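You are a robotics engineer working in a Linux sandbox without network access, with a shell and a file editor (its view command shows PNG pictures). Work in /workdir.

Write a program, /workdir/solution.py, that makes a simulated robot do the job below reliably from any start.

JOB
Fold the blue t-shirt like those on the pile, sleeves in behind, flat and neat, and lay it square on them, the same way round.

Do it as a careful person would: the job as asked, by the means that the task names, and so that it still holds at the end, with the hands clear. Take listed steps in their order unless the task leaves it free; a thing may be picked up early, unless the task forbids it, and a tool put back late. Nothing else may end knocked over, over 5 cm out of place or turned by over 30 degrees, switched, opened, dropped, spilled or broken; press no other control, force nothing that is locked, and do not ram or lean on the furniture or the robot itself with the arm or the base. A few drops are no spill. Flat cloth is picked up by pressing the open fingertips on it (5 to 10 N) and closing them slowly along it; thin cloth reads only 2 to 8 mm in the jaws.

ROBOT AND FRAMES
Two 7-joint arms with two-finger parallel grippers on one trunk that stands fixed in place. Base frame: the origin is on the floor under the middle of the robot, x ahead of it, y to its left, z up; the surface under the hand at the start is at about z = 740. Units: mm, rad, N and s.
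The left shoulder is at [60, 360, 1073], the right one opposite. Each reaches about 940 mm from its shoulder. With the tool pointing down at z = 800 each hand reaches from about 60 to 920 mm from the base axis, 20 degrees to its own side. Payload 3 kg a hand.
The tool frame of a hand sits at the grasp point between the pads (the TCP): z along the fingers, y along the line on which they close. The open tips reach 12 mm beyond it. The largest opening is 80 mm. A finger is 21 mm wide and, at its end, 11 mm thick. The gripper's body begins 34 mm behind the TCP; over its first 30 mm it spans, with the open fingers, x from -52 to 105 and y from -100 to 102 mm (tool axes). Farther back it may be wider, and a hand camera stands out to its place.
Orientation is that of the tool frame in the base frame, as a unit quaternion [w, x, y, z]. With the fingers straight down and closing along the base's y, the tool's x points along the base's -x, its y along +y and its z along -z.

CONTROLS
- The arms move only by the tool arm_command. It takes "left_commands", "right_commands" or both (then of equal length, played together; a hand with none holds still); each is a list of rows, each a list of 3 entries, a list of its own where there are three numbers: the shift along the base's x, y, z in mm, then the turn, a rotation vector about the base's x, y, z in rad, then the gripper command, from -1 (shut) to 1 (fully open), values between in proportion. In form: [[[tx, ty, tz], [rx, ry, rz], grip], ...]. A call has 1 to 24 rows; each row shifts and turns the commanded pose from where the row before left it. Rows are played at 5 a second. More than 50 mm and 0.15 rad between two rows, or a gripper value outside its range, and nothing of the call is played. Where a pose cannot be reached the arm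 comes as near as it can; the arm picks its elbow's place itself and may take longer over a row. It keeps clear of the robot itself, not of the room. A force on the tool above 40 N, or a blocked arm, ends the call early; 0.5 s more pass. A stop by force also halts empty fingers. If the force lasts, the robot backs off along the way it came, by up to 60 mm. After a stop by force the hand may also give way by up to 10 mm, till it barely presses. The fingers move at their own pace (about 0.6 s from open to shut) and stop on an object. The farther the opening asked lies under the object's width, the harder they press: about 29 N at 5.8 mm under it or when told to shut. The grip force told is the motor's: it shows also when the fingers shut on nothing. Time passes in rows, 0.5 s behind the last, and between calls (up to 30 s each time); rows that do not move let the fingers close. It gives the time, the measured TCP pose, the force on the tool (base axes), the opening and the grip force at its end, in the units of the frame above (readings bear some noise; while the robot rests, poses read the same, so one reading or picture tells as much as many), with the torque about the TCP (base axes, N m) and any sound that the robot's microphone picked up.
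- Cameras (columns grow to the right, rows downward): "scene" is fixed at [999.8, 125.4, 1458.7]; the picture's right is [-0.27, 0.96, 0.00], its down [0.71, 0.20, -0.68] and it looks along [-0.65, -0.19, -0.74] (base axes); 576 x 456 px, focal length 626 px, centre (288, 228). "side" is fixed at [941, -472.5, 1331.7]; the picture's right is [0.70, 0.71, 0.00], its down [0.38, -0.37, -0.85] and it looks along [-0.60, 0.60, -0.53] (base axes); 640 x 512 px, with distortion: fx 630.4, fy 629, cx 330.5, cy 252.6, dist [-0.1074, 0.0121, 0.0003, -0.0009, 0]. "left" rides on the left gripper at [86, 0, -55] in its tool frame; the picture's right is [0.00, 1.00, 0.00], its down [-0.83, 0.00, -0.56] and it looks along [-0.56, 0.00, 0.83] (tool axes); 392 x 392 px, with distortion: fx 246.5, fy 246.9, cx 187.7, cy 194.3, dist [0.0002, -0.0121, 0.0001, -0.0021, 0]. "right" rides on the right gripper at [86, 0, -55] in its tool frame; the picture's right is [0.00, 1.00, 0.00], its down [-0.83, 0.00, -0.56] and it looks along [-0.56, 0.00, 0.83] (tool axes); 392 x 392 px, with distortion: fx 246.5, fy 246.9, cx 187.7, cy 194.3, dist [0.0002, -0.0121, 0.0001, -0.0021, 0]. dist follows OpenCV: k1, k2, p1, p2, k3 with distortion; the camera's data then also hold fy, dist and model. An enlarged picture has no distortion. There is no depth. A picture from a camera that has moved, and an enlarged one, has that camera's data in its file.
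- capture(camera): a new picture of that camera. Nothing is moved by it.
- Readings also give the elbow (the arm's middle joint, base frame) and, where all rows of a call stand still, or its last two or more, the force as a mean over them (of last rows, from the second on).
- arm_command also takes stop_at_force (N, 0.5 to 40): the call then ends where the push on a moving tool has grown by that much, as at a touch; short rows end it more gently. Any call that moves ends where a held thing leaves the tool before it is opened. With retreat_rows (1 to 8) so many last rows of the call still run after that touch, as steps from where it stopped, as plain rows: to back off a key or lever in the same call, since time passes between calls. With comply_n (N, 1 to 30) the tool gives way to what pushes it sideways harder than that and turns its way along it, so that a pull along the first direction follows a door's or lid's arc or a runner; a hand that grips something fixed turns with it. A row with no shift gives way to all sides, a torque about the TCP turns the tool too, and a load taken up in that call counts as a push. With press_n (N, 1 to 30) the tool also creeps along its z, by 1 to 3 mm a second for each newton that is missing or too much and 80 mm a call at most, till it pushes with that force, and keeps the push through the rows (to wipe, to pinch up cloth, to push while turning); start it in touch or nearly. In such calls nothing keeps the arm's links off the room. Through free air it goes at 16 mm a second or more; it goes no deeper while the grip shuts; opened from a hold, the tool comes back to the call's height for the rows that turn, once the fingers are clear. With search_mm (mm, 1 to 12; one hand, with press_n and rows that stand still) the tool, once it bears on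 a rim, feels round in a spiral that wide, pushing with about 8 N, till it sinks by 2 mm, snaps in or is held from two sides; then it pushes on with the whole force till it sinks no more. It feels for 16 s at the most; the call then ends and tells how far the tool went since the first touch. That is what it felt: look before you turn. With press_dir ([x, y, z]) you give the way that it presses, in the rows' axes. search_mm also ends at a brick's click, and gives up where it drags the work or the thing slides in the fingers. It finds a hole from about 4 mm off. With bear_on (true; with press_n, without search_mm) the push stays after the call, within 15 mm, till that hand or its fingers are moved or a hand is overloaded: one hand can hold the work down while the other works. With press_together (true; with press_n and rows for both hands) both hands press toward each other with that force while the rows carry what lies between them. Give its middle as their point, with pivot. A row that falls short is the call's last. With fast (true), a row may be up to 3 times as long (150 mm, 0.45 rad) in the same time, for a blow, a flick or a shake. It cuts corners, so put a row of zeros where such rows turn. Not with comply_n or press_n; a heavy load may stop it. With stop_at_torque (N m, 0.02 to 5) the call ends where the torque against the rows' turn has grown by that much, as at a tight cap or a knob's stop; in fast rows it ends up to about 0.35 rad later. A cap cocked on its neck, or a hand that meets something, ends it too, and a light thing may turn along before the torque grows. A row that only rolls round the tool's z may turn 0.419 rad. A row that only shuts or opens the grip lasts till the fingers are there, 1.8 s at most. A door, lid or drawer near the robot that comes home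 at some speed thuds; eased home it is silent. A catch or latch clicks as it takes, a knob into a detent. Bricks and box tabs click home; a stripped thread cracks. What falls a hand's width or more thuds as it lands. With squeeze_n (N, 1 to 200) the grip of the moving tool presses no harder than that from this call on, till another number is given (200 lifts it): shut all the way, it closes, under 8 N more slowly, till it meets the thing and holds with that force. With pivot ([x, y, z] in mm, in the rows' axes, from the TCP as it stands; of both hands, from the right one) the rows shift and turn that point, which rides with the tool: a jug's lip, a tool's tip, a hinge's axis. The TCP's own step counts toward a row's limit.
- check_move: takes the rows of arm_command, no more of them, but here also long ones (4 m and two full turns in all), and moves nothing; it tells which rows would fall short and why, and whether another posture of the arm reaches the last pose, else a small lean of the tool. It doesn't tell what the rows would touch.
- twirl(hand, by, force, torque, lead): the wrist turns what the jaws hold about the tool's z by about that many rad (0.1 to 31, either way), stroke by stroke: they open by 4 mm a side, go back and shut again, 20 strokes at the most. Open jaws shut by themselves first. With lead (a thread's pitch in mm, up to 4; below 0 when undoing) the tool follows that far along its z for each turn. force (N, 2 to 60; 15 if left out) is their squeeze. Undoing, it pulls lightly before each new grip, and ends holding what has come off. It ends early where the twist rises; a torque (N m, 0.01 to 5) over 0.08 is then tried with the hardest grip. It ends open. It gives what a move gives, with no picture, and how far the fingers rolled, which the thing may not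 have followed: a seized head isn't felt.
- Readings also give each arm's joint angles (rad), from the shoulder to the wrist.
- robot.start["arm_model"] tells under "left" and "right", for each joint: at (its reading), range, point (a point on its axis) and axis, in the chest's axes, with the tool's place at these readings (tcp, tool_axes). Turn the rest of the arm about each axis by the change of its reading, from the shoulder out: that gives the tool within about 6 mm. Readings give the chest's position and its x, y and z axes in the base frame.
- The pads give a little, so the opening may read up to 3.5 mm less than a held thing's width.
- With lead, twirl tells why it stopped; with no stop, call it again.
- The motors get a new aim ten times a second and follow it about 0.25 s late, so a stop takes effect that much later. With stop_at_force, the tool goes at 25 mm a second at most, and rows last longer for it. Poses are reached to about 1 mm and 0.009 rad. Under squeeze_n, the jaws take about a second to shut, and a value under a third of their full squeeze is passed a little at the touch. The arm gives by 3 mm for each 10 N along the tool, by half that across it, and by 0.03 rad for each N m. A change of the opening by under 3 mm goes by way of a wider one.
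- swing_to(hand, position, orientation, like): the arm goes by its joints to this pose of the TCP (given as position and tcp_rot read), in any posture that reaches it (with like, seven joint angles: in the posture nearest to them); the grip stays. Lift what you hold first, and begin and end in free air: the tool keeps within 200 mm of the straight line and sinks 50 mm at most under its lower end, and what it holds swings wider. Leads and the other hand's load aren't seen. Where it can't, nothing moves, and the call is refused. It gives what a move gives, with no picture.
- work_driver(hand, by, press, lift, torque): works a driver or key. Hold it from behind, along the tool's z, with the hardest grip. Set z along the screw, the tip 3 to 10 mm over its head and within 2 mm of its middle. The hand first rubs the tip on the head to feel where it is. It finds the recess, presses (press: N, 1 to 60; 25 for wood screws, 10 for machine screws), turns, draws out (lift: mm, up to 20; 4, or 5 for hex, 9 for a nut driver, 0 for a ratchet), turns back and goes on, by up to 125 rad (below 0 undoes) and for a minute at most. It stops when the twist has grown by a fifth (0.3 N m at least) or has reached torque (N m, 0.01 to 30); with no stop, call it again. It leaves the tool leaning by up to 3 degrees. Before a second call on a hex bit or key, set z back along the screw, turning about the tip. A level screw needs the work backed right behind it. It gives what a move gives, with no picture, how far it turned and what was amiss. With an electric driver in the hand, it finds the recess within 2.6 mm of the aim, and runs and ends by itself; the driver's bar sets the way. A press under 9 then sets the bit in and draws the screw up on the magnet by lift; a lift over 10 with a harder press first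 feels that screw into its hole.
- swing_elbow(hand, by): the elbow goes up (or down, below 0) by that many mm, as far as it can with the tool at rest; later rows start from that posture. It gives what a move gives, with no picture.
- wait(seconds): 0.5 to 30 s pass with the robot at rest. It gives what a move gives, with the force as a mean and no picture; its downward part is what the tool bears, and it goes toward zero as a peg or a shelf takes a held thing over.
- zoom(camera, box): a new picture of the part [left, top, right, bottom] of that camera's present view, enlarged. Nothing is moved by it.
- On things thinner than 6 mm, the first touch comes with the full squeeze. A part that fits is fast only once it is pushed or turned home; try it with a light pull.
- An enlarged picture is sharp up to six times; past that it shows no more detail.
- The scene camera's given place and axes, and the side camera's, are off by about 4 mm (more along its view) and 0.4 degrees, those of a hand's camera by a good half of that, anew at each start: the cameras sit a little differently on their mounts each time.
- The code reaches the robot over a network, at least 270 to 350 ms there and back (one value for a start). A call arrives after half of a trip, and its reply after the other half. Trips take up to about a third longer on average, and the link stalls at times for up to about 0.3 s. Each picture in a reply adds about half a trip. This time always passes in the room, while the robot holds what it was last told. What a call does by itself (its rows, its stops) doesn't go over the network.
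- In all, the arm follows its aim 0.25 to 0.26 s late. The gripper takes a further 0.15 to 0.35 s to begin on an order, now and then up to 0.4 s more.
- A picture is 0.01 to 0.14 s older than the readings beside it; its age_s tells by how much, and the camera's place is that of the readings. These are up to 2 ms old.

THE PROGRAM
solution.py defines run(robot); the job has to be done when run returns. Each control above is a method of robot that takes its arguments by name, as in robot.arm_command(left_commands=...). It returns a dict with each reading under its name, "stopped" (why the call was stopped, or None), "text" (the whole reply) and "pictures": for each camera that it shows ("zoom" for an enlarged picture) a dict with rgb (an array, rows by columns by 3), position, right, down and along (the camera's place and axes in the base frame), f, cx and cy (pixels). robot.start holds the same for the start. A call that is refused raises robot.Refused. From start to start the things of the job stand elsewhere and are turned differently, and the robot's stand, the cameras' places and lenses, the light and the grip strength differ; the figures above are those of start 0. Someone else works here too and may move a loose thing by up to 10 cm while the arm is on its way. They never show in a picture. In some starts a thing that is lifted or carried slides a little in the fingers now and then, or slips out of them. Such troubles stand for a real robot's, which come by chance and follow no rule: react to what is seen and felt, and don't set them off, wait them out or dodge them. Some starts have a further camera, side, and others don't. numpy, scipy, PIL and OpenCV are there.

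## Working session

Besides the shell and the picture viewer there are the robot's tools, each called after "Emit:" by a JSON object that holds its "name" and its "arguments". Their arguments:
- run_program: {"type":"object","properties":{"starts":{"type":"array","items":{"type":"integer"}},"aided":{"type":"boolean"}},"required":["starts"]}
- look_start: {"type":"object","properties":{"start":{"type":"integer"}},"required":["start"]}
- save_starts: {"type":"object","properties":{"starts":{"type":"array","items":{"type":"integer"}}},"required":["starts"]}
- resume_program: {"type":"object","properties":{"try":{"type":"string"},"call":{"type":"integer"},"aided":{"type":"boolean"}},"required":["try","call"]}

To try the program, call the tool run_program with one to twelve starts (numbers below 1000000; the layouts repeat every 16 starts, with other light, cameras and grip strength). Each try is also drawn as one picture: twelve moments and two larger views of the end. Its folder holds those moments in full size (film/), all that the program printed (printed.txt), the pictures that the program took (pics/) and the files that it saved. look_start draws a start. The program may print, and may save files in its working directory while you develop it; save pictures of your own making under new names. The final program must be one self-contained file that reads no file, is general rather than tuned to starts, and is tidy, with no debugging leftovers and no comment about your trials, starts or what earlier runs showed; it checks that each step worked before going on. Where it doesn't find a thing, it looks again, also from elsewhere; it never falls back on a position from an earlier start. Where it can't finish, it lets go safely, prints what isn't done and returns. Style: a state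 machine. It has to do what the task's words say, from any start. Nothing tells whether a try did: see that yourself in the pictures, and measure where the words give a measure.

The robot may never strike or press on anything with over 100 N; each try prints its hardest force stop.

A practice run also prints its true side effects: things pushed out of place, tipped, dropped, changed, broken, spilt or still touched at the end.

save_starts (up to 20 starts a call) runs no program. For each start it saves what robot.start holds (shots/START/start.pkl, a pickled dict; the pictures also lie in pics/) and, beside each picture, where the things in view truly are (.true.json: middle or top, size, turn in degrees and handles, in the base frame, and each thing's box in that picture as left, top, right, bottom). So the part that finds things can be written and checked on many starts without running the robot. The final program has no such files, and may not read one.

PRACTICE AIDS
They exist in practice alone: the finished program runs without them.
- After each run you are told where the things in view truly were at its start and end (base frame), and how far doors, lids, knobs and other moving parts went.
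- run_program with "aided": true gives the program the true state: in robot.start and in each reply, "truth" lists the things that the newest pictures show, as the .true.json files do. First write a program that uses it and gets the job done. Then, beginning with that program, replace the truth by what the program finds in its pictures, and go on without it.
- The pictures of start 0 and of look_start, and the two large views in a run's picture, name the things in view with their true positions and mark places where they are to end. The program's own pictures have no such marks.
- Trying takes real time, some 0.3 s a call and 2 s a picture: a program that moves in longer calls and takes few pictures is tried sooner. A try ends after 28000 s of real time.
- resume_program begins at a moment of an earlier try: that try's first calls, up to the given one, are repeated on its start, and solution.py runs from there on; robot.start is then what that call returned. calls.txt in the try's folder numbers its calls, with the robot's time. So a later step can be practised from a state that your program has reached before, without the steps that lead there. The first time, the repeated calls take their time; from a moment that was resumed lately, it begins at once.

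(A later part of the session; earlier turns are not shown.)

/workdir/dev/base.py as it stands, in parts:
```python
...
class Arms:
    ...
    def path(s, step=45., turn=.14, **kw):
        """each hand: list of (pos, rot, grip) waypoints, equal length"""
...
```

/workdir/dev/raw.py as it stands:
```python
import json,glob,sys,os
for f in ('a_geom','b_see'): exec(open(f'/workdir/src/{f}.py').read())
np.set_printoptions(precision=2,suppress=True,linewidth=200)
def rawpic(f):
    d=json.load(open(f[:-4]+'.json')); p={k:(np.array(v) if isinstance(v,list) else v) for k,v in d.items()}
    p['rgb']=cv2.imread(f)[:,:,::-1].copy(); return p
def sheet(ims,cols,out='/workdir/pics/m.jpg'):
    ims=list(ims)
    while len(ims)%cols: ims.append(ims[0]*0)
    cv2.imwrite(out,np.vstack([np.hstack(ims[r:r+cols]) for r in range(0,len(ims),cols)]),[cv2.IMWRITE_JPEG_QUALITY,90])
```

```bash
cd /workdir; head -c 29000 src/d_job.py
```

```text
# ----------------------------------------------------------------- the job

PARK = {hand: (np.array([520., 520. * SIDE[hand], 1030.]), tool()) for hand in HANDS}
PINCH = FLOOR + 1.3        # TCP height at which the fingertips press on thin cloth
STROKES = ((-62, 8), (35, 8)), ((-62, 5), (-28, 5), (-8, 12), (15, 14), (40, 8))     # over a turned-up edge: on, up
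SIDE_CREASES = (83., 76.), (83., 75.)      # first and second, from the shirt's middle: at the hem, at the shoulder
FOLDING = (-45, 85), (-125, 170), (-122, 130), (-80, 65), (-40, 35)       # a side crease: outward, up
SMOOTHING = 19., 35.       # how far the first and the second side crease are drawn out at the end
LAYING = (108, 240), (105, 200), (25, 125), (-60, 48), (-87, 28)          # the cross crease: along the pile, up
NEAT, PASSABLE = (18, 8, 150), (25, 10, 1500)      # on the pile: shift, turn and area of cloth that sticks out
MOST_STEPS = 400


def other(hand):
    return 'right' if hand == 'left' else 'left'


def viewpoint(hand, centre, height):
    """A pose from which a hand's camera looks down on a place as steeply as the arm allows."""
    for pitch in range(22, -21, -2):
        back = 1.15 * height * np.tan(np.radians(23 - pitch))
        pose = camera_pose([max(centre[0] - back, 330), centre[1], TABLE + height], pitch)
        if stretch_of(hand, *pose) < 680:
            break
    return pose


def on_crease(frame, v, z, tilt=19, most=46):
    """Both hands side by side across the shirt, leaned away from each other."""
    return {hand: reaching(hand, at(frame.xy(SIDE[hand] * 63, v), z),
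                           lean(tool(frame.yaw - 90 * SIDE[hand]), -SIDE[hand] * frame.left, tilt), most)
            for hand in HANDS}


def within_both_hands(pile, most):
    """Whether the left hand too can lay the shirt on a pile, leaning by so much at the most."""
    return all(stretch_of('left', *on_crease(pile, v, PILE_TOP + height, most=most)['left']) < STRETCH
               for v, height in LAYING)


class Job:
    """A state machine: each state does one step and returns the next state."""

    def __init__(self, robot):
        self.arms = Arms(robot)
        self.pile = self.cloth = self.frame = None
        self.edge = self.near = self.far = self.centre_y = None     # the work place on the table
        self.home = self.spot = None       # where the pile belongs, and where it is wanted while it is moved
        self.laid = None                   # the state that last laid the shirt down
        self.let_go_at = self.grip = self.tips = self.drop = self.up = None
        self.side = 1
        self.folded = []                   # the sides that are folded in: 1 the left, -1 the right
        self.smoothed = []                 # the sides at which a sleeve was smoothed, once for each time
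        self.starts = self.strokes = self.pushes = self.lays = 0
        self.stacked = False
        self.trouble = None
        self.setbacks = []                 # the states that have failed since the shirt was last begun anew

    def run(self):
        state = self.survey
        for _ in range(MOST_STEPS):
            try:
                state = state()
            except Trouble as trouble:
                self.setbacks.append(state)
                self.trouble, state = trouble, self.recover
            if state is None:
                return
        self.give_up()

    # ---- looking

    def top_view(self, hand, centre, height, z=TABLE + 6, res=2.):
        self.arms.travel({hand: viewpoint(hand, centre, height), other(hand): PARK[other(hand)]})
        return TopView(self.arms.picture(hand), centre, .3 * height * res + 120, z, res)

    def sharp_view(self, hand, coarse, points):
        """An enlarged top view of the part of the present picture that holds these points."""
        col, row = project(coarse.pic, np.c_[points, np.full(len(points), coarse.z)])
        size = len(coarse.pic['rgb'])
        half = min(max(np.ptp(col), np.ptp(row)) / 2 + 10, size / 2)
        middle = np.clip([col.min() + col.max(), row.min() + row.max()], 2 * half, 2 * (size - half)) / 2
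        pic = self.arms.picture(hand, np.r_[middle - half, middle + half])
        return TopView(pic, (points.min(0) + points.max(0)) / 2, np.ptp(points, axis=0).max() / 2 + 30, coarse.z)

    def look(self, centre=None, height=560.):
        """Find the shirt, from elsewhere if it is not wholly in the first picture; None if it is nowhere."""
        middle = np.array([self.near + 200, self.centre_y])
        places = [middle if centre is None else centre, middle, middle + [0, -400], middle + [0, 300]]
        self.cloth = None
        for _ in range(6):
            if not places:
                break
            place = places.pop(0)
            hand = 'left' if place[1] > -60 else 'right'
            view = self.top_view(hand, place, height)
            cloth = Cloth.find(view, self.pile)
            height = 600.
            if cloth and cloth.whole():
                self.cloth = Cloth.find(self.sharp_view(hand, view, cloth.outline), self.pile) or cloth
                break
            if cloth:
                self.cloth = cloth
                places.insert(0, (cloth.points.min(0) + cloth.points.max(0)) / 2)
        return self.cloth

    def look_at_pile(self):
        """Measure the pile anew, from higher up if need be. Whether it was found."""
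        z = PILE_TOP + (12 if self.stacked else -2)
        for height, res in ((400., 1.), (560., 2.)):
            pile = find_pile(self.top_view('right', self.pile.origin, height, z, res))
            if pile.score > .6:
                self.pile = pile
                return True
        return False

    def mid_line(self, half):
        """The y about which something this wide can be laid out clear of the pile."""
        return max(self.centre_y, self.pile.corners(0)[:, 1].max() + half + 60)

    # ---- states: finding things

    def survey(self):
        """Find the pile, the table's near edge and the free depth behind it."""
        arms, shift = self.arms, (0, -150, 150)[self.starts % 3]
        self.starts += 1
        pics = []
        for pitch in (22, 2):
            arms.travel({hand: camera_pose([400, y + shift, 1330], pitch) for hand, y in zip(HANDS, (200, -340))})
            pics += [arms.picture(hand) for hand in HANDS]
        piles = [find_pile(TopView(pic, pic['position'][:2] + [150, 0], 520, PILE_TOP - 4, 2.)) for pic in pics]
        pile = max(piles, key=lambda p: p.score)
        if pile.score < .6:
            raise Trouble('the pile is not in sight')
        runs = []
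        for pic, way in ((pics[0], -1.), (pics[2], 1.)):
            view = TopView(pic, [600, 150], 600, TABLE, 2.)
            blue = ndi.binary_dilation(ndi.binary_fill_holes(view.blue), iterations=16)
            start = np.array([pile.origin[0], 130.])
            run = free_run(view, start, np.array([way, 0]), np.arange(-200, 200, 8.), blue)
            runs.append(start[0] + way * run[np.isfinite(run)])
        self.pile, self.starts = pile, 0
        self.edge = np.median(runs[0]) - 10 if len(runs[0]) > 5 else pile.corners(40)[:, 0].min()
        self.centre_y = np.clip(pile.corners(0)[:, 1].max() + 295, 0, 180)
        reach = SHOULDER['right'][0] + np.sqrt(895 ** 2 - (210 + self.centre_y) ** 2)
        self.far = min(np.percentile(np.r_[runs[1], 1200], 10) - 40, reach)
        self.near = max(np.clip(self.far - 445, self.edge + 70, self.edge + 135), 370)
        blue = view.grid[view.blue & ~view.silhouette(pile.corners(30))]
        self.look(np.median(blue, axis=0) if len(blue) else None, 400.)
        return self.choose

    def inspect(self):
        self.look()
        return self.choose

    def choose(self):
        """Decide from the last look what the shirt needs next."""
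        cloth = self.cloth
        if cloth is None:
            self.grip, self.side = (self.pile.origin, self.pile.up), 1
            return self.hang
        if len(self.setbacks) > len(set(self.setbacks)):
            return self.start_over
        self.frame = self.face_up_frame()
        if self.frame is None:
            self.folded, self.smoothed, self.strokes = [], [], 0
            return self.choose_spreading
        if self.folded:
            return self.fold_side if len(self.folded) == 1 else self.plan_pile
        if self.frame.xy(0, HEM)[0] < max(self.edge - 4, 275):
            return self.draw_up
        if cloth.extent(self.frame, across=(-120, 120))[2] > HEM + 14:
            return self.unroll if self.strokes < 3 else self.hang_from(cloth.extreme([-1, .6]))
        return self.smooth_sleeve if self.sleeves_to_smooth() else self.fold_side

    def face_up_frame(self):
        """The shirt's frame if it lies face up at the work place, flat and with the folds made so far."""
        cloth, folds = self.cloth, len(self.folded)
        ball = find_print(cloth.view, self.frame or Frame([self.near + 200, self.centre_y], [1, 0]), 130)
        edges = [side * (FOLDED_WIDTH if side in self.folded else SHIRT_WIDTH) / 2 for side in (1, -1)]
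        frame = ball and cloth.axis(ball, (-230, 110) if folds > 1 else (-200, -60), edges)
        if frame is None or abs(frame.yaw) > 20:
            return None
        right, left, hem, collar = cloth.extent(frame)
        whole = abs(collar - COLLAR) < 18 and hem < HEM + (30 if folds else 70)
        tucked = all(max(side * left, side * right) < FOLDED_WIDTH / 2 + 24 for side in self.folded)
        if not (whole and tucked and cloth.area > (108e3, 88e3, 63e3)[folds]):
            return None
        return Frame(ball.origin, frame.up) if folds == 1 else frame

    def choose_spreading(self):
        """Decide how to get the shirt flat, face up, with its hem toward the robot."""
        cloth, laid, self.laid = self.cloth, self.laid, None
        if self.pile.distance(cloth.outline).min() < (60 if self.spot else 22):
            before = self.pile.origin
            if self.look_at_pile() and norm(self.pile.origin - before) > 25:
                return self.inspect
            return self.hang_from(cloth.outline[np.argmax(self.pile.distance(cloth.outline))])
        if self.spot:
            return self.return_pile
        hem = cloth.hem() if cloth.area > 70e3 else None
        if hem is not None:
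            self.up = left_of(unit(hem[1] - hem[0]))
            self.tips = hem if cloth.print_area() > 40 else hem[::-1]
            if self.tips[0][1] < self.tips[1][1] - 30:
                return self.hang_from(self.tips[0])
            if self.up[0] < .5:
                return self.lay_by_hem
            self.tips, self.drop = (cloth.extreme([.3, 1]), cloth.extreme([.3, -1])), 355.
            return self.spread
        if laid == self.spread and cloth.area > 70e3:
            tip = cloth.extreme([1, 0])
            end = max(cloth.extreme([-.3, 1]), cloth.extreme([-.3, -1]), key=lambda e: norm(e - tip))
            self.tips, self.drop = (tip, cloth.extreme(unit(end - tip))), 355.
            return self.spread
        if laid == self.hang:
            tip = cloth.farthest_from(self.let_go_at)
            self.tips, self.drop = (tip, cloth.farthest_from(tip)), 330.
            return self.spread if norm(self.tips[0] - self.tips[1]) > 400 else self.hang_from(tip, -self.side)
        if laid == self.lay_by_hem and cloth.area > 110e3 and cloth.print_area() < 40:
            return self.hang_from(cloth.extreme([-1, -.6]))
        if laid == self.spread and self.starts % 4 < 3:
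            self.starts += 1
            return self.hang_from(max(self.free_corners()[:5], key=lambda tip: tip[0]))
        return self.start_over

    def start_over(self):
        """Hang the shirt from one of its best corners, another one each time."""
        tips = self.free_corners()[:3]
        tip = tips[self.starts % len(tips)]
        self.starts += 1
        self.setbacks = []
        return self.hang_from(tip)

    def free_corners(self):
        """The shirt's corners that lie on the table and within reach, or else its middle."""
        corners = [tip for tip in self.cloth.sewn_corners() if tip[0] > self.edge + 5
                   and any(330 < norm(tip - SHOULDER[hand][:2]) < 835 for hand in HANDS)]
        return corners or [self.cloth.middle]

    def hang_from(self, tip, side=1):
        self.grip, self.side = self.cloth.grip_at(tip, 18), side
        return self.hang

    # ---- states: spreading the shirt

    def hang(self):
        """Hang the shirt from one tip and lay it out as a strip, so that the opposite tip comes free."""
        arms, side, (grip, way) = self.arms, self.side, self.grip
        hand = 'left'
        if not 330 < norm(grip - SHOULDER[hand][:2]) < 790:
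            hand = min(HANDS, key=lambda h: abs(norm(grip - SHOULDER[h][:2]) - 560))
        self.folded, self.smoothed, self.strokes, self.stacked, self.frame = [], [], 0, False, None
        arms.travel({other(hand): PARK[other(hand)]})
        rot = tool(easy_yaw(hand, grip, heading(way)))
        if self.pile.distance(grip) < 60:
            arms.pinch_by_touch(hand, reaching(hand, at(grip, PILE_TOP + TIP + 30), rot, 20), 45)
            arms.move({hand: [arms.raised(hand, TABLE + 300)]}, 60)
        else:
            arms.pinch({hand: reaching(hand, at(grip, PINCH), rot, 20)}, 45)
        x, y = max(self.edge + 170, 450), self.mid_line(200 if side > 0 else 270)
        start, end = y - 200 * side, y + 270 * side
        if hand == 'right':
            start, end = min(start, 230), min(end, 350)
        top = np.array([x, start, TABLE + 550])
        arms.move({hand: [reaching(hand, p, rot) for p in ((arms.raised(hand, TABLE + 120)[0] + top) / 2, top)]}, 90)
        path = [(x, start + 30 * side, TABLE + 480), (x, start + 190 * side, TABLE + 340),
                (x, end - 50 * side, TABLE + 60), (x, end, TABLE + 28)]
        arms.move({hand: [reaching(hand, p, rot) for p in path]}, 60)
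        arms.release([hand])
        self.laid, self.let_go_at = self.hang, np.array([x, end])
        return self.inspect

    def pair(self, half, rots, path):
        """The route of both hands side by side through points (x, z, forward lean)."""
        y = self.mid_line(max(half, 235))
        return {hand: [reaching(hand, [x, y + SIDE[hand] * half, z], lean(rots[hand], [1, 0], tilt))
                       for x, z, tilt in path] for hand in HANDS}

    def spread(self):
        """Take two tips, pull the shirt taut between them and lay it down toward the robot."""
        arms, drop = self.arms, self.drop
        tips = dict(zip(HANDS, sorted(self.tips, key=lambda t: -t[1])))
        found = {hand: self.cloth.grip_at(tips[hand], 16) for hand in HANDS}
        span = found['left'][0] - found['right'][0]
        near = max(self.near, 388)
        start = min(near + drop + 20, self.far)
        middle = (found['left'][0][0] + found['right'][0][0] + 2 * start) / 4
        for turns in ((0, 0), (-30, 30), (30, -30), (-60, 60), (60, -60)):
            grips, rots = {}, {}
            for (hand, (grip, way)), turn in zip(found.items(), turns):
                yaw = easy_yaw(hand, grip, heading(way) + turn)
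                grips[hand] = reaching(hand, at(grip, PINCH), tool(yaw), 20)
                rots[hand] = tool(SIDE[hand] * np.clip(SIDE[hand] * (yaw + 90 - heading(span)), -110, 40))
            lift = self.pair(norm(span) / 2, rots, [(middle, TABLE + .6 * drop, 0), (start, TABLE + drop + 40, 0)])
            if arms.can_carry(grips, lift):
                break
        else:
            return self.hang_from(tips['left'])
        arms.pinch(grips, 45)
        arms.move(lift, 75)
        half = arms.pull_taut(min(160, 560 - norm(span))) / 2
        path = [(start - 10, TABLE + drop - 20, 0), (near + 60, TABLE + 55, 0), (near, TABLE + 28, 0)]
        arms.move(self.pair(half, rots, path), 55)
        arms.release(HANDS)
        self.laid = self.spread
        return self.inspect

    def lay_by_hem(self):
        """Hang the shirt from the corners of its hem and draw it flat over the table."""
        arms, length = self.arms, SHIRT_LENGTH - 5
        along = unit(self.tips[0] - self.tips[1])
        points = {hand: tip - 13 * SIDE[hand] * along + 8 * self.up for hand, tip in zip(HANDS, self.tips)}
        grips = {hand: reaching(hand, at(points[hand], PINCH), tool(heading(along) - 90), 15) for hand in HANDS}
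        rots = dict.fromkeys(HANDS, tool())
        start = min(self.near + length + 70, self.far)
        middle = (points['left'][0] + points['right'][0]) / 2
        lift = self.pair(norm(points['left'] - points['right']) / 2, rots,
                         [(middle, TABLE + .6 * length, 0), (start, TABLE + length + 50, 20)])
        if not arms.can_carry(grips, lift):
            return self.hang_from(self.tips[0])
        arms.pinch(grips, 40)
        arms.move(lift, 75)
        half = arms.pull_taut(70) / 2
        path = [(start - 45, TABLE + length - 45, 20), (self.near + length - 65, TABLE + length - 60, 15),
                (self.near + 55, TABLE + 55, 5), (self.near, TABLE + 26, 0)]
        arms.move(self.pair(half, rots, path), 55)
        arms.release(HANDS)
        self.laid = self.lay_by_hem
        return self.inspect

    def unroll(self):
        """Stroke the turned-up hem flat with the open fingertips."""
        arms, frame, profile = self.arms, self.frame, STROKES[self.strokes > 0]
        bend = self.cloth.extent(frame, across=(-120, 120))[2]
        self.strokes += 1
        arms.stroke({hand: frame.xy(112 * SIDE[hand], bend) for hand in HANDS}, -frame.up, tool(frame.yaw), profile)
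        return self.inspect

    def sleeve_share(self, side):
        """How much of a sleeve shows beside the body: 1 for a flat one."""
        across, _ = self.frame.uv(self.cloth.points)
        return np.sum(side * across > SHIRT_WIDTH / 2 + 5) * self.cloth.view.res ** 2 / SLEEVE_AREA

    def sleeves_to_smooth(self):
        return [side for side in (1, -1) if self.sleeve_share(side) < .82 and self.smoothed.count(side) < 3]

    def smooth_sleeve(self):
        """Stroke a turned-back cuff flat, or draw a pleated sleeve out by its cuff."""
        arms, frame, cloth = self.arms, self.frame, self.cloth
        side = self.sleeves_to_smooth()[0]
        middle, outward = frame.xy(183 * side, 40), direction(frame.yaw + 118 * side)
        hand = min(HANDS, key=lambda h: norm(middle - SHOULDER[h][:2]))
        rot = tool(easy_yaw(hand, middle, heading(outward)))
        profile = STROKES[side in self.smoothed]
        self.smoothed.append(side)
        arms.travel({other(hand): PARK[other(hand)]})
        if max(side * cloth.extent(frame, along=(-12, 2))[:2]) < 176:
            arms.stroke({hand: middle}, outward, rot, profile)
        else:
            tip = cloth.extreme(side * frame.left)
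            grip, _ = cloth.grip_at(tip)
            goal = grip - tip + frame.xy(side * SLEEVE_TIP[0], SLEEVE_TIP[1]) + 8 * outward
            arms.pinch({hand: reaching(hand, at(grip, PINCH), rot, 20)}, 38)
            arms.move({hand: [reaching(hand, at(goal, PINCH + 10), rot, 20)]}, 20)
            arms.release([hand])
        return self.inspect

    def draw_up(self):
        """Draw the shirt by its shoulders until its hem lies on the table and within reach."""
        arms, frame = self.arms, self.frame
        distance, rot = max(self.edge + 25, 305) - frame.xy(0, HEM)[0], tool(frame.yaw)

        def shoulders(dv, dz):
            return {hand: reaching(hand, at(frame.xy(112 * SIDE[hand], COLLAR - 42 + dv), PINCH + dz), rot, 25)
                    for hand in HANDS}

        arms.pinch(shoulders(0, 0), 36)
        arms.move(route_through([shoulders(distance, 12)]), 20)
        arms.release(HANDS)
        return self.inspect

    # ---- states: folding

    def rumpled_side(self):
        """The side to fold first: a sleeve that lies turned in is then wrapped in the other side."""
        return -1 if self.sleeve_share(-1) < .8 * self.sleeve_share(1) else 1

    def fold_side(self):
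        """Lift the shirt along one crease and lay it down again on the side that hangs from it."""
        arms, frame, folds = self.arms, self.frame, len(self.folded)
        side = -self.folded[0] if folds else self.rumpled_side()
        far, near = HANDS[::side]
        low, high = side * np.array(SIDE_CREASES[folds])
        hem = self.cloth.extent(frame, across=(low - 8, low + 8))[2]
        shoulder = self.cloth.extent(frame, across=(high, high + 16) if side > 0 else (high - 16, high))[3]

        def crease(out, dz):
            return {hand: reaching(hand, at(frame.xy(u + side * out, v), PINCH + dz), tool(frame.yaw), 30)
                    for hand, u, v in ((near, low, hem + 17), (far, high, shoulder - 20))}

        grips = crease(0, 0)
        stations = [crease(*station) for station in (*FOLDING, (SMOOTHING[folds], 14))]
        arms.travel({far: PARK[far], near: arms.approach(grips)[near][0]})
        arms.pinch(grips, 38)
        arms.move(route_through(stations[:2]), 48)
        arms.move(route_through(stations[2:]), 35)
        arms.release(HANDS)
        self.folded.append(side)
        return self.inspect

    def fold_half(self):
        """Lift the shirt across its middle, so that its halves hang together, and lay it on the pile."""
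        arms, frame, pile = self.arms, self.frame, self.pile
        lifted, above = frame.xy(0, CREASE + 90), pile.xy(0, LAYING[0][0])
        stations = [(frame, CREASE + 30, PINCH + 110), (frame, CREASE + 90, PINCH + 235)]
        for share in (1 / 3, 2 / 3):
            between = Frame(lifted + share * (above - lifted), frame.up + share * (pile.up - frame.up))
            stations.append((between, 0, PILE_TOP + LAYING[0][1]))
        stations += [(pile, v, PILE_TOP + height) for v, height in LAYING]
        arms.travel({'right': PARK['right']})
        arms.swing('left', *on_crease(frame, CREASE, TABLE + 125)['left'])
        for tilt in (19, 14, 24):
            grips = on_crease(frame, CREASE, PINCH + 2, tilt)
            carry = [on_crease(*station, tilt) for station in stations]
            if arms.can_carry(grips, route_through(carry)):
                break
        else:
            raise Trouble('the pile is out of reach')
        arms.pinch(grips, 50)
        arms.move(route_through(carry[:5]), 48)
        arms.check_hold(HANDS)
        arms.move(route_through(carry[5:]), 35)
        arms.release(HANDS)
        self.stacked = True
        self.lays += 1
        return self.check_stack

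    def check_stack(self):
        """See that the folded shirt covers the pile squarely; else take it off and begin again."""
        pile = self.pile
        view = self.top_view('right', pile.origin, 400., PILE_TOP + 12, 1.)
        shirt = find_pile(view)
        shift, turn, spill = NEAT if self.lays < 3 else PASSABLE
        square = norm(shirt.origin - pile.origin) < shift and abs(wrap(shirt.yaw - pile.yaw)) < turn
        astray = np.sum(view.blue & (shirt.distance(view.grid) > 14)) * view.res ** 2
        if shirt.score > .6 and square and astray < spill:
            return self.return_pile if self.spot else self.finish
        self.trouble = 'the shirt did not lie square on the pile'
        self.grip, self.side = (shirt.xy(0, FOLDED_LENGTH / 2 - 35), shirt.up), 1
        return self.hang

    # ---- states: bringing the pile within reach, and back

    def plan_pile(self):
        """If the left hand cannot reach over the pile, choose the nearest place where it can."""
        if not self.look_at_pile():
            raise Trouble('the pile is not in sight')
        pile = self.pile
        if not self.spot and (self.home is None or norm(pile.origin - self.home.origin) > 45):
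            self.home = pile
        if within_both_hands(pile, 36):
            return self.fold_half
        for most, nearer in ((26, 0), (34, 0), (26, 160), (42, 160)):
            shifts = [(u, -v) for u in range(0, 301, 20) for v in range(0, nearer + 1, 20)]
            for u, v in sorted(shifts, key=lambda s: s[0] - s[1] + 60 * np.count_nonzero(s)):
                spot = Pile(pile.xy(u, v), pile.up)
                x, y, _ = spot.corners(0).T
                on_table = x.min() > min(self.edge + 15, pile.corners(1)[:, 0].min())
                if on_table and y.max() < self.frame.origin[1] - 190 and within_both_hands(spot, most):
                    self.spot, self.pushes = spot, 0
                    return self.fetch_pile
        return self.fold_half

    def push_pile(self, goal, across):
        """One push along the pile's width or length, with the open fingertips low on its side."""
        arms, pile = self.arms, self.pile
        axis = goal.left if across else goal.up
        shift = axis * ((goal.origin - pile.origin) @ axis)
        way, behind = unit(shift), FINGER + (PILE_WIDTH if across else PILE_LENGTH) / 2
        stroke = [at(pile.origin + (d - behind) * way, FLOOR + dz)
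                  for d, dz in ((-28, 130), (-28, 25), (-25, 7), (min(norm(shift), 300), 7))]
        self.pushes += 1
        for hand in sorted(HANDS, key=lambda h: abs(norm(stroke[0][:2] - SHOULDER[h][:2]) - 600)):
            rot = lean(tool(goal.yaw - 90 * across * SIDE[hand]), way, 12 if self.stacked else 6)
            poses = [reaching(hand, pos, rot, 4) for pos in stroke]
            if all(stretch_of(hand, *pose) < STRETCH for pose in poses):
                arms.travel({hand: poses[0], other(hand): PARK[other(hand)]})
                if arms.can({hand: poses}):
                    break
        else:
            raise Trouble('the pile is out of reach')
        arms.move({hand: poses[1:2]})
        for pose in poses[2:]:
            arms.play(arms.rows({hand: [pose]}, 20, .1), stop_at_force=8)
        pos, rot = arms.pose[hand]
        arms.move({hand: [(pos - at(25 * way, -5), rot), (pos - at(40 * way, -100), rot)]})
        self.pile = Pile(pos[:2] + behind * way, goal.up)
        if not self.look_at_pile():
            raise Trouble('the pile is not in sight')

    def fetch_pile(self):
        """Slide the pile to where both hands reach over it."""
        u, v = np.abs(self.spot.uv(self.pile.origin))
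        if max(u, v) < 18 or self.pushes >= 5:
            return self.fold_half
        self.push_pile(self.spot, across=u >= 18)
        return self.fetch_pile

    def return_pile(self):
        """Slide the pile back to where it stood."""
        u, v = np.abs(self.home.uv(self.pile.origin))
        if max(u, v) >= 24 and self.pushes < 12:
            self.push_pile(self.home, across=v < 24)
            return self.return_pile
        if max(u, v) >= 40:
            print('Not done: the pile is not back in its place.')
        self.spot = None
        return self.finish if self.stacked else self.inspect

    # ---- states: the ends

    def finish(self):
        self.arms.travel(PARK)

    def let_go(self):
        """Put what the hands hold down on the free table, and open them."""
        arms = self.arms
        holding = [hand for hand in HANDS if arms.holds(hand)]
        middle = np.mean([arms.pose[hand][0] for hand in holding or HANDS], axis=0)
        try:
            if holding and middle[2] > TABLE + 60:
                place, high = (self.near + 150, self.mid_line(200)), max(middle[2], TABLE + 300)
                path = at(middle, high), at(place, high), at(place, TABLE + 70)
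                arms.move({hand: [reaching(hand, arms.pose[hand][0] + p - middle, arms.pose[hand][1]) for p in path]
                           for hand in holding}, 55)
        finally:
            arms.release(HANDS)

    def recover(self):
        self.laid = None
        self.let_go()
        if self.stacked:
            return self.return_pile if self.spot else self.finish
        return self.survey if self.pile is None else self.inspect

    def give_up(self):
        """Let go, put the pile back if that can be done, and say what is left undone."""
        with suppress(Trouble):
            self.let_go()
            if self.spot and (self.stacked or (self.look() and self.pile.distance(self.cloth.outline).min() > 60)):
                while self.spot:
                    self.return_pile()
            self.finish()
        undone = [] if self.stacked else ['the shirt is not folded and on the pile']
        undone += ['the pile is not back in its place'] if self.spot else []
        print(f"Not done: {' and '.join(undone) or 'the hands are not parked'}. Last trouble: {self.trouble}.")


def run(robot):
    Job(robot).run()
```

```bash
cd /workdir; cat src/*.py > solution.py; cp solution.py dev/final_b.py; python3 -c "import ast;ast.parse(open('solution.py').read())"; awk 'length>120' solution.py | wc -l; python3 -m pyflakes solution.py 2>&1 | head; grep -n "print(" solution.py; cat dev/meas.py
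```

```text
0
python3.13: No module named pyflakes
234:def find_print(view, guess, within):
762:        ball = find_print(cloth.view, self.frame or Frame([self.near + 200, self.centre_y], [1, 0]), 130)
1100:            print('Not done: the pile is not back in its place.')
1140:        print(f"Not done: {' and '.join(undone) or 'the hands are not parked'}. Last trouble: {self.trouble}.")
exec(open('/workdir/dev/raw.py').read())
def balanced(p):
    t=np.median(p['rgb'],axis=(0,1)); return dict(p,rgb=np.clip(p['rgb']*(np.array([180,170,155])/t),0,255).astype('u1')) if 'TABLE_GREY' not in globals() else dict(p,rgb=np.clip(p['rgb']*(TABLE_GREY/t),0,255).astype('u1'))
def meas(f,z=797):
    p=balanced(rawpic(f))
    V=TopView(p,p['position'][:2]+[10,0],300,z,1.); P=find_pile(V)
    V=TopView(p,P.origin,170,z,1.)
    lab,n=ndi.label(ndi.binary_opening(V.blue,iterations=1)); sz=ndi.sum(V.blue,lab,range(1,n+1)); m=ndi.binary_fill_holes(lab==1+sz.argmax())
    pts=V.grid[m]; u,v=P.uv(pts)
    (c,(w,h),a)=cv2.minAreaRect(pts.astype('f'))
    ws=[(round(u[(v>a)&(v<b)].min()),round(u[(v>a)&(v<b)].max())) for a,b in ((-100,-50),(-50,20),(20,100))]
    return P,V,f"s={P.score:.2f} rect {min(w,h):.0f}x{max(w,h):.0f} fill {m.sum()/w/h:.2f} u {ws} v {v.min():.0f} {v.max():.0f} over {P.distance(pts).max():.0f} area>14 {np.sum(P.distance(pts)>14)} >18 {np.sum(P.distance(pts)>18)} >22 {np.sum(P.distance(pts)>22)}"
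if __name__=='__main__':
    ims=[]
    for d in sorted(sum((glob.glob(f'/workdir/runs/{r}_start*') for r in sys.argv[1:]),[])):
        fs=sorted(glob.glob(d+'/pics/*_right.png'))
        if os.path.exists(d+'/log.txt') and glob.glob(d+'/*_end.jpg'): fs=fs[:-len(glob.glob(d+'/*_end.jpg'))]
        P,V,s=meas(fs[-1]); print(d[-12:],s)
        im=cv2.resize(V.rgb[:,:,::-1],(400,400),interpolation=cv2.INTER_CUBIC); cv2.putText(im,d.split('start')[-1],(5,20),0,.7,(0,0,255),2); ims.append(im)
    sheet(ims,4)
```

Emit:
{"name": "run_program", "arguments": {"starts": [60,61,62,63,64,65,66,67,68,69,70,71]}}

```text
start 60: the program ran to its end; ended at 344 s after 146 calls; force stops 0; side effects: none; picture: runs/033_start60/film.png
truly, at the start (base frame, mm): blue t-shirt middle [602.0, -151.0, 762.0]; folded blue t-shirt middle [642.0, -536.0, 771.0], turned -88.0 degrees; folded blue t-shirt middle [652.0, -531.0, 750.0], turned -90.0 degrees
truly, at the end (base frame, mm): blue t-shirt middle [646.0, -543.0, 796.0]; folded blue t-shirt middle [648.0, -537.0, 771.0], turned -89.0 degrees; folded blue t-shirt middle [659.0, -537.0, 750.0], turned -91.0 degrees

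start 61: the program ran to its end; ended at 1127 s after 511 calls; force stops 1, the hardest at 40 N; side effects: none; picture: runs/033_start61/film.png
truly, at the start (base frame, mm): blue t-shirt middle [696.0, -36.0, 762.0]; folded blue t-shirt middle [608.0, -470.0, 771.0], turned -83.0 degrees; folded blue t-shirt middle [620.0, -461.0, 750.0], turned -86.0 degrees
truly, at the end (base frame, mm): blue t-shirt middle [607.0, -467.0, 797.0]; folded blue t-shirt middle [613.0, -466.0, 771.0], turned -86.0 degrees; folded blue t-shirt middle [625.0, -462.0, 750.0], turned -87.0 degrees

start 62: the program ran to its end; ended at 244 s after 112 calls; force stops 0; side effects: none; picture: runs/033_start62/film.png
truly, at the start (base frame, mm): blue t-shirt middle [510.0, -41.0, 762.0]; folded blue t-shirt middle [505.0, -407.0, 771.0], turned -99.0 degrees; folded blue t-shirt middle [515.0, -411.0, 750.0], turned -101.0 degrees; grey returns bin middle [940.0, 220.0, 787.0], turned -2.0 degrees
truly, at the end (base frame, mm): blue t-shirt middle [498.0, -401.0, 796.0]; folded blue t-shirt middle [504.0, -407.0, 771.0], turned -99.0 degrees; folded blue t-shirt middle [514.0, -411.0, 750.0], turned -101.0 degrees

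start 63: the program ran to its end; ended at 1495 s after 674 calls; force stops 2, the hardest at 40 N; side effects: none; picture: runs/033_start63/film.png
truly, at the start (base frame, mm): blue t-shirt middle [563.0, 96.0, 762.0]; folded blue t-shirt middle [538.0, -277.0, 771.0], turned -101.0 degrees; folded blue t-shirt middle [548.0, -279.0, 750.0], turned -103.0 degrees
truly, at the end (base frame, mm): blue t-shirt middle [526.0, -280.0, 797.0]; folded blue t-shirt middle [538.0, -277.0, 771.0], turned -101.0 degrees; folded blue t-shirt middle [548.0, -279.0, 750.0], turned -103.0 degrees

start 64: the program ran to its end; ended at 354 s after 163 calls; force stops 0; side effects: none; picture: runs/033_start64/film.png
truly, at the start (base frame, mm): blue t-shirt middle [639.0, -4.0, 762.0]; folded blue t-shirt middle [638.0, -418.0, 771.0], turned -99.0 degrees; folded blue t-shirt middle [648.0, -421.0, 750.0], turned -101.0 degrees
truly, at the end (base frame, mm): blue t-shirt middle [628.0, -415.0, 797.0]; folded blue t-shirt middle [629.0, -416.0, 771.0], turned -100.0 degrees; folded blue t-shirt middle [635.0, -422.0, 750.0], turned -102.0 degrees

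start 65: the program ran to its end; ended at 269 s after 117 calls; force stops 0; side effects: none; picture: runs/033_start65/film.png
truly, at the start (base frame, mm): blue t-shirt middle [641.0, -51.0, 762.0]; folded blue t-shirt middle [528.0, -537.0, 771.0], turned -82.0 degrees; folded blue t-shirt middle [539.0, -526.0, 750.0], turned -84.0 degrees
truly, at the end (base frame, mm): blue t-shirt middle [528.0, -539.0, 796.0]; folded blue t-shirt middle [532.0, -534.0, 771.0], turned -83.0 degrees; folded blue t-shirt middle [545.0, -529.0, 750.0], turned -85.0 degrees

start 66: the program ran to its end; ended at 262 s after 123 calls; force stops 0; side effects: none; picture: runs/033_start66/film.png
truly, at the start (base frame, mm): blue t-shirt middle [655.0, 26.0, 762.0]; folded blue t-shirt middle [634.0, -333.0, 771.0], turned -112.0 degrees; folded blue t-shirt middle [643.0, -329.0, 750.0], turned -115.0 degrees
truly, at the end (base frame, mm): blue t-shirt middle [623.0, -325.0, 796.0]; folded blue t-shirt middle [623.0, -332.0, 771.0], turned -110.0 degrees; folded blue t-shirt middle [629.0, -327.0, 750.0], turned -112.0 degrees

start 67: the program ran to its end; ended at 1980 s after 959 calls; force stops 1, the hardest at 40 N; side effects: returns bin was pushed out of place; picture: runs/033_start67/film.png
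truly, at the start (base frame, mm): blue t-shirt middle [477.0, -76.0, 762.0]; folded blue t-shirt middle [442.0, -407.0, 771.0], turned -95.0 degrees; folded blue t-shirt middle [452.0, -409.0, 750.0], turned -97.0 degrees; grey returns bin middle [940.0, 270.0, 787.0], turned -2.0 degrees
truly, at the end (base frame, mm): blue t-shirt middle [545.0, 26.0, 758.0]
Not done: the shirt is not folded and on the pile. Last trouble: a pose was out of reach.

start 68: the program ran to its end; ended at 320 s after 145 calls; force stops 0; side effects: none; picture: runs/033_start68/film.png
truly, at the start (base frame, mm): blue t-shirt middle [582.0, -12.0, 762.0]; folded blue t-shirt middle [650.0, -462.0, 771.0], turned -79.0 degrees; folded blue t-shirt middle [661.0, -450.0, 750.0], turned -82.0 degrees
truly, at the end (base frame, mm): blue t-shirt middle [651.0, -460.0, 795.0]; folded blue t-shirt middle [654.0, -461.0, 771.0], turned -82.0 degrees; folded blue t-shirt middle [666.0, -453.0, 750.0], turned -83.0 degrees

start 69: the program ran to its end; ended at 215 s after 100 calls; force stops 0; side effects: none; picture: runs/033_start69/film.png
truly, at the start (base frame, mm): blue t-shirt middle [613.0, 49.0, 762.0]; folded blue t-shirt middle [557.0, -387.0, 771.0], turned -66.0 degrees; folded blue t-shirt middle [565.0, -380.0, 750.0], turned -69.0 degrees
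truly, at the end (base frame, mm): blue t-shirt middle [548.0, -390.0, 796.0]; folded blue t-shirt middle [557.0, -387.0, 771.0], turned -66.0 degrees; folded blue t-shirt middle [565.0, -380.0, 750.0], turned -69.0 degrees

start 70: the program ran to its end; ended at 382 s after 177 calls; force stops 0; side effects: none; picture: runs/033_start70/film.png
truly, at the start (base frame, mm): blue t-shirt middle [545.0, -1.0, 762.0]; folded blue t-shirt middle [531.0, -309.0, 771.0], turned -100.0 degrees; folded blue t-shirt middle [540.0, -311.0, 750.0], turned -103.0 degrees; grey returns bin middle [990.0, 320.0, 787.0], turned -2.0 degrees
truly, at the end (base frame, mm): blue t-shirt middle [521.0, -304.0, 797.0]; folded blue t-shirt middle [531.0, -309.0, 771.0], turned -100.0 degrees; folded blue t-shirt middle [540.0, -311.0, 750.0], turned -103.0 degrees

start 71: the program ran to its end; ended at 278 s after 127 calls; force stops 0; side effects: none; picture: runs/033_start71/film.png
truly, at the start (base frame, mm): blue t-shirt middle [519.0, 36.0, 762.0]; folded blue t-shirt middle [420.0, -482.0, 771.0], turned -99.0 degrees; folded blue t-shirt middle [430.0, -485.0, 750.0], turned -102.0 degrees
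truly, at the end (base frame, mm): blue t-shirt middle [407.0, -479.0, 796.0]; folded blue t-shirt middle [419.0, -480.0, 771.0], turned -101.0 degrees; folded blue t-shirt middle [429.0, -488.0, 750.0], turned -102.0 degrees
```

View /workdir/runs/033_start67/film.png

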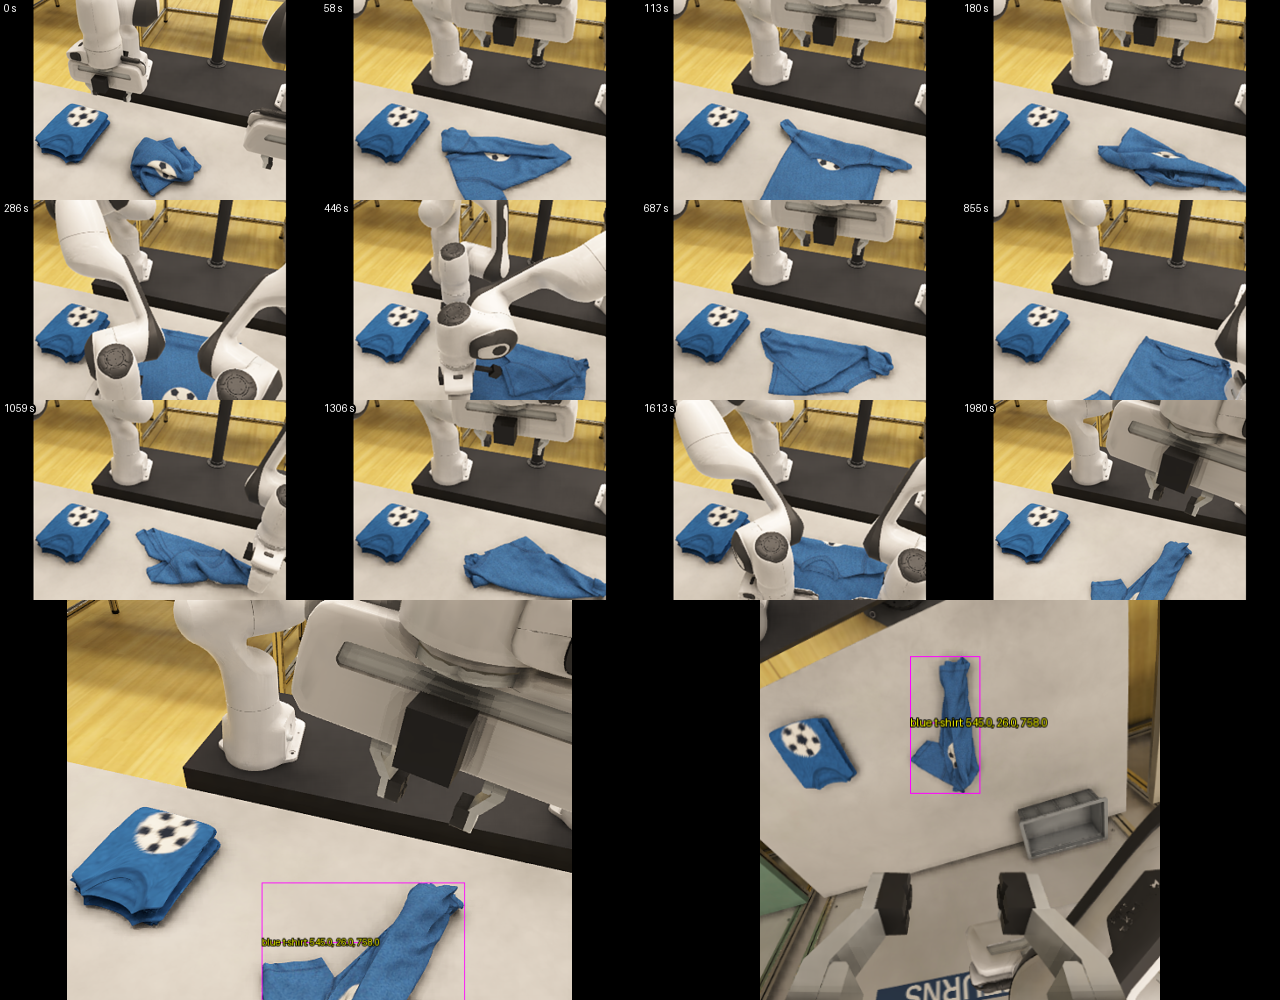

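```bash
cd /workdir; python3 dev/meas.py 033; cat dev/raw.py; ls runs/033_start67/pics | wc -l; head -c 1500 runs/033_start67/calls.txt
```

```text
/033_start60 s=0.70 rect 200x222 fill 0.87 u [(-90, 91), (-99, 97), (-102, 98)] v -114 109 over 14 area>14 6 >18 0 >22 0
/033_start61 s=0.73 rect 191x211 fill 0.86 u [(-87, 82), (-92, 88), (-96, 96)] v -111 101 over 8 area>14 0 >18 0 >22 0
/033_start62 s=0.75 rect 198x219 fill 0.86 u [(-84, 85), (-93, 95), (-98, 101)] v -113 107 over 13 area>14 0 >18 0 >22 0
/033_start63 s=0.73 rect 199x213 fill 0.87 u [(-83, 87), (-95, 99), (-95, 103)] v -111 102 over 15 area>14 12 >18 0 >22 0
/033_start64 s=0.74 rect 189x212 fill 0.90 u [(-88, 82), (-96, 90), (-97, 93)] v -112 105 over 9 area>14 0 >18 0 >22 0
/033_start65 s=0.74 rect 188x214 fill 0.88 u [(-87, 79), (-91, 90), (-93, 96)] v -112 105 over 8 area>14 0 >18 0 >22 0
/033_start66 s=0.70 rect 190x214 fill 0.86 u [(-90, 77), (-94, 91), (-95, 97)] v -111 104 over 9 area>14 0 >18 0 >22 0
/033_start67 s=0.72 rect 208x222 fill 0.86 u [(-89, 89), (-108, 92), (-112, 95)] v -114 113 over 24 area>14 718 >18 378 >22 103
/033_start68 s=0.73 rect 192x228 fill 0.87 u [(-87, 77), (-95, 91), (-95, 99)] v -115 116 over 11 area>14 0 >18 0 >22 0
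/033_start69 s=0.75 rect 200x223 fill 0.84 u [(-82, 86), (-91, 98), (-98, 102)] v -113 112 over 14 area>14 0 >18 0 >22 0
/033_start70 s=0.73 rect 192x217 fill 0.87 u [(-89, 80), (-93, 89), (-98, 95)] v -112 107 over 10 area>14 0 >18 0 >22 0
/033_start71 s=0.76 rect 187x217 fill 0.88 u [(-86, 78), (-91, 92), (-94, 93)] v -111 107 over 6 area>14 0 >18 0 >22 0
import json,glob,sys,os
for f in ('a_geom','b_see'): exec(open(f'/workdir/src/{f}.py').read())
np.set_printoptions(precision=2,suppress=True,linewidth=200)
def rawpic(f):
    d=json.load(open(f[:-4]+'.json')); p={k:(np.array(v) if isinstance(v,list) else v) for k,v in d.items()}
    p['rgb']=cv2.imread(f)[:,:,::-1].copy(); return p
def sheet(ims,cols,out='/workdir/pics/m.jpg'):
    ims=list(ims)
    while len(ims)%cols: ims.append(ims[0]*0)
    cv2.imwrite(out,np.vstack([np.hstack(ims[r:r+cols]) for r in range(0,len(ims),cols)]),[cv2.IMWRITE_JPEG_QUALITY,90])
378
1 1.6 s arm_command
2 1.9 s capture
3 2.4 s capture
4 3.9 s arm_command
5 4.2 s capture
6 4.7 s capture
7 10.6 s arm_command
8 10.8 s capture
9 11.4 s zoom
10 14.5 s arm_command
11 17.8 s arm_command
12 19.4 s arm_command
13 26.2 s arm_command
14 28.5 s arm_command
15 32.1 s arm_command
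16 34.1 s arm_command
17 37.0 s arm_command
18 37.3 s capture
19 37.9 s zoom
20 38.5 s check_move
21 41.5 s arm_command
22 43.1 s arm_command
23 45.7 s arm_command
24 48.2 s arm_command
25 51.0 s arm_command
26 54.0 s arm_command
27 55.8 s arm_command
28 58.1 s arm_command
29 58.4 s capture
30 58.9 s zoom
31 59.6 s check_move
32 62.8 s arm_command
33 64.4 s arm_command
34 71.4 s arm_command
35 74.2 s arm_command
36 76.6 s arm_command
37 79.8 s arm_command
38 81.6 s arm_command
39 84.8 s arm_command
40 85.0 s capture
41 85.6 s zoom
42 86.3 s check_move
43 89.2 s arm_command
44 91.5 s arm_command
45 97.9 s arm_command
46 100.6 s arm_command
47 102.6 s arm_command
48 105.8 s arm_command
49 107.8 s arm_command
50 110.3 s arm_command
51 110.6 s capture
52 111.2 s zoom
53 112.7 s arm_command
54 114.7 s arm_command
55 116.3 s arm_command
56 119.9 s arm_command
57 122.1 s arm_command
58 126.5 s arm_command
59 128.4 s arm_command
60 131.5 s arm_command
61 131.8 s capture
62 132.4 s zoom
63 133.0 s check_move
64 135.7 s arm_command
65 137.3 s arm_command
66 140.3 s arm_command
67 143.7 s arm_command
68 146.1 s arm_command
69 149.1 s arm_command
70 151.7 s arm_command
71 154.2 s arm_command
72 154.5 s ca
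```

```bash
cd /workdir; ls runs/033_start67/pics | grep png | tr '\n' ' ' | head -c 4000; echo; grep -v -E "arm_command$|capture$|zoom$|check_move$" runs/033_start67/calls.txt | head -50; ls -la --time-style=full-iso runs/033_start*/film.png | awk '{print $7,$9}'
```

```text
000_left.png 000_right.png 000_scene.png 000_side.png 002_left.png 003_right.png 005_left.png 006_right.png 009_right.png 010_zoom.png 022_left.png 024_zoom.png 037_left.png 038_zoom.png 052_left.png 053_zoom.png 066_left.png 067_zoom.png 079_left.png 080_zoom.png 093_left.png 094_zoom.png 105_left.png 106_zoom.png 120_left.png 121_zoom.png 133_left.png 134_zoom.png 140_left.png 142_left.png 143_zoom.png 151_left.png 152_zoom.png 158_left.png 160_left.png 161_zoom.png 169_left.png 170_zoom.png 179_left.png 180_zoom.png 190_left.png 191_zoom.png 203_left.png 204_zoom.png 206_right.png 218_right.png 230_left.png 231_zoom.png 242_left.png 243_zoom.png 257_left.png 258_zoom.png 269_left.png 270_zoom.png 280_left.png 281_zoom.png 291_left.png 292_zoom.png 303_left.png 304_zoom.png 315_left.png 316_zoom.png 326_left.png 327_zoom.png 338_left.png 339_zoom.png 351_left.png 352_zoom.png 363_left.png 364_zoom.png 373_left.png 374_zoom.png 384_left.png 385_zoom.png 395_left.png 396_zoom.png 407_left.png 408_zoom.png 418_left.png 419_zoom.png 425_left.png 427_left.png 428_zoom.png 435_left.png 437_left.png 438_zoom.png 446_left.png 447_zoom.png 456_left.png 457_zoom.png 465_left.png 467_left.png 468_zoom.png 479_left.png 480_zoom.png 491_left.png 492_zoom.png 497_left.png 500_left.png 501_zoom.png 509_left.png 510_zoom.png 518_left.png 519_zoom.png 527_left.png 528_zoom.png 535_left.png 536_zoom.png 542_left.png 543_zoom.png 554_left.png 555_zoom.png 564_left.png 565_zoom.png 576_left.png 577_zoom.png 587_left.png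 588_zoom.png 597_left.png 598_zoom.png 609_left.png 610_zoom.png 619_left.png 620_zoom.png 630_left.png 631_zoom.png 642_left.png 643_zoom.png 653_left.png 654_zoom.png 664_left.png 665_zoom.png 675_left.png 676_zoom.png 685_left.png 686_zoom.png 696_left.png 697_zoom.png 707_left.png 708_zoom.png 718_left.png 719_zoom.png 729_left.png 730_zoom.png 740_left.png 741_zoom.png 751_left.png 752_zoom.png 763_left.png 764_zoom.png 770_left.png 772_left.png 773_zoom.png 781_left.png 782_zoom.png 790_left.png 791_zoom.png 801_left.png 802_zoom.png 814_left.png 815_zoom.png 820_left.png 822_left.png 823_zoom.png 830_left.png 831_zoom.png 839_left.png 840_zoom.png 848_left.png 849_zoom.png 859_left.png 860_zoom.png 870_left.png 871_zoom.png 881_left.png 882_zoom.png 892_left.png 893_zoom.png 899_left.png 901_left.png 902_zoom.png 910_left.png 911_zoom.png 919_left.png 920_zoom.png 928_left.png 929_zoom.png 937_left.png 938_zoom.png 
159 335.1 s swing_to
172 366.7 s swing_to
214 466.4 s swing_to
215 470.6 s swing_to
280 609.9 s swing_to
437 934.9 s swing_to
479 1020.9 s swing_to
486 1042.2 s swing_to
706 1548.2 s swing_to
749 1632.8 s swing_to
00:00:00.000000000 runs/033_start60/film.png
00:00:00.000000000 runs/033_start61/film.png
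00:00:00.000000000 runs/033_start62/film.png
00:00:00.000000000 runs/033_start63/film.png
00:00:00.000000000 runs/033_start64/film.png
00:00:00.000000000 runs/033_start65/film.png
00:00:00.000000000 runs/033_start66/film.png
00:00:00.000000000 runs/033_start67/film.png
00:00:00.000000000 runs/033_start68/film.png
00:00:00.000000000 runs/033_start69/film.png
00:00:00.000000000 runs/033_start70/film.png
00:00:00.000000000 runs/033_start71/film.png
```

```bash
cd /workdir; cat > dev/zooms.py <<'E'
exec(open('/workdir/dev/raw.py').read())
d=sys.argv[1]; a,b=int(sys.argv[2]),int(sys.argv[3]); S=int(sys.argv[4]) if len(sys.argv)>4 else 200
fs=sorted(glob.glob(f'/workdir/runs/{d}/pics/*.png'))
keep=[]
for i,f in enumerate(fs):
    if i+1<len(fs) and 'zoom' in fs[i+1]: continue
    keep.append(f)
ims=[]
for f in keep[a:b]:
    im=cv2.resize(cv2.imread(f),(S,S),interpolation=cv2.INTER_AREA); cv2.putText(im,os.path.basename(f)[:-4],(3,14),0,.45,(0,0,255),1); ims.append(im)
print(len(keep)); sheet(ims,1600//S)
E
python3 dev/zooms.py 033_start67 0 48
```

```text
104
```

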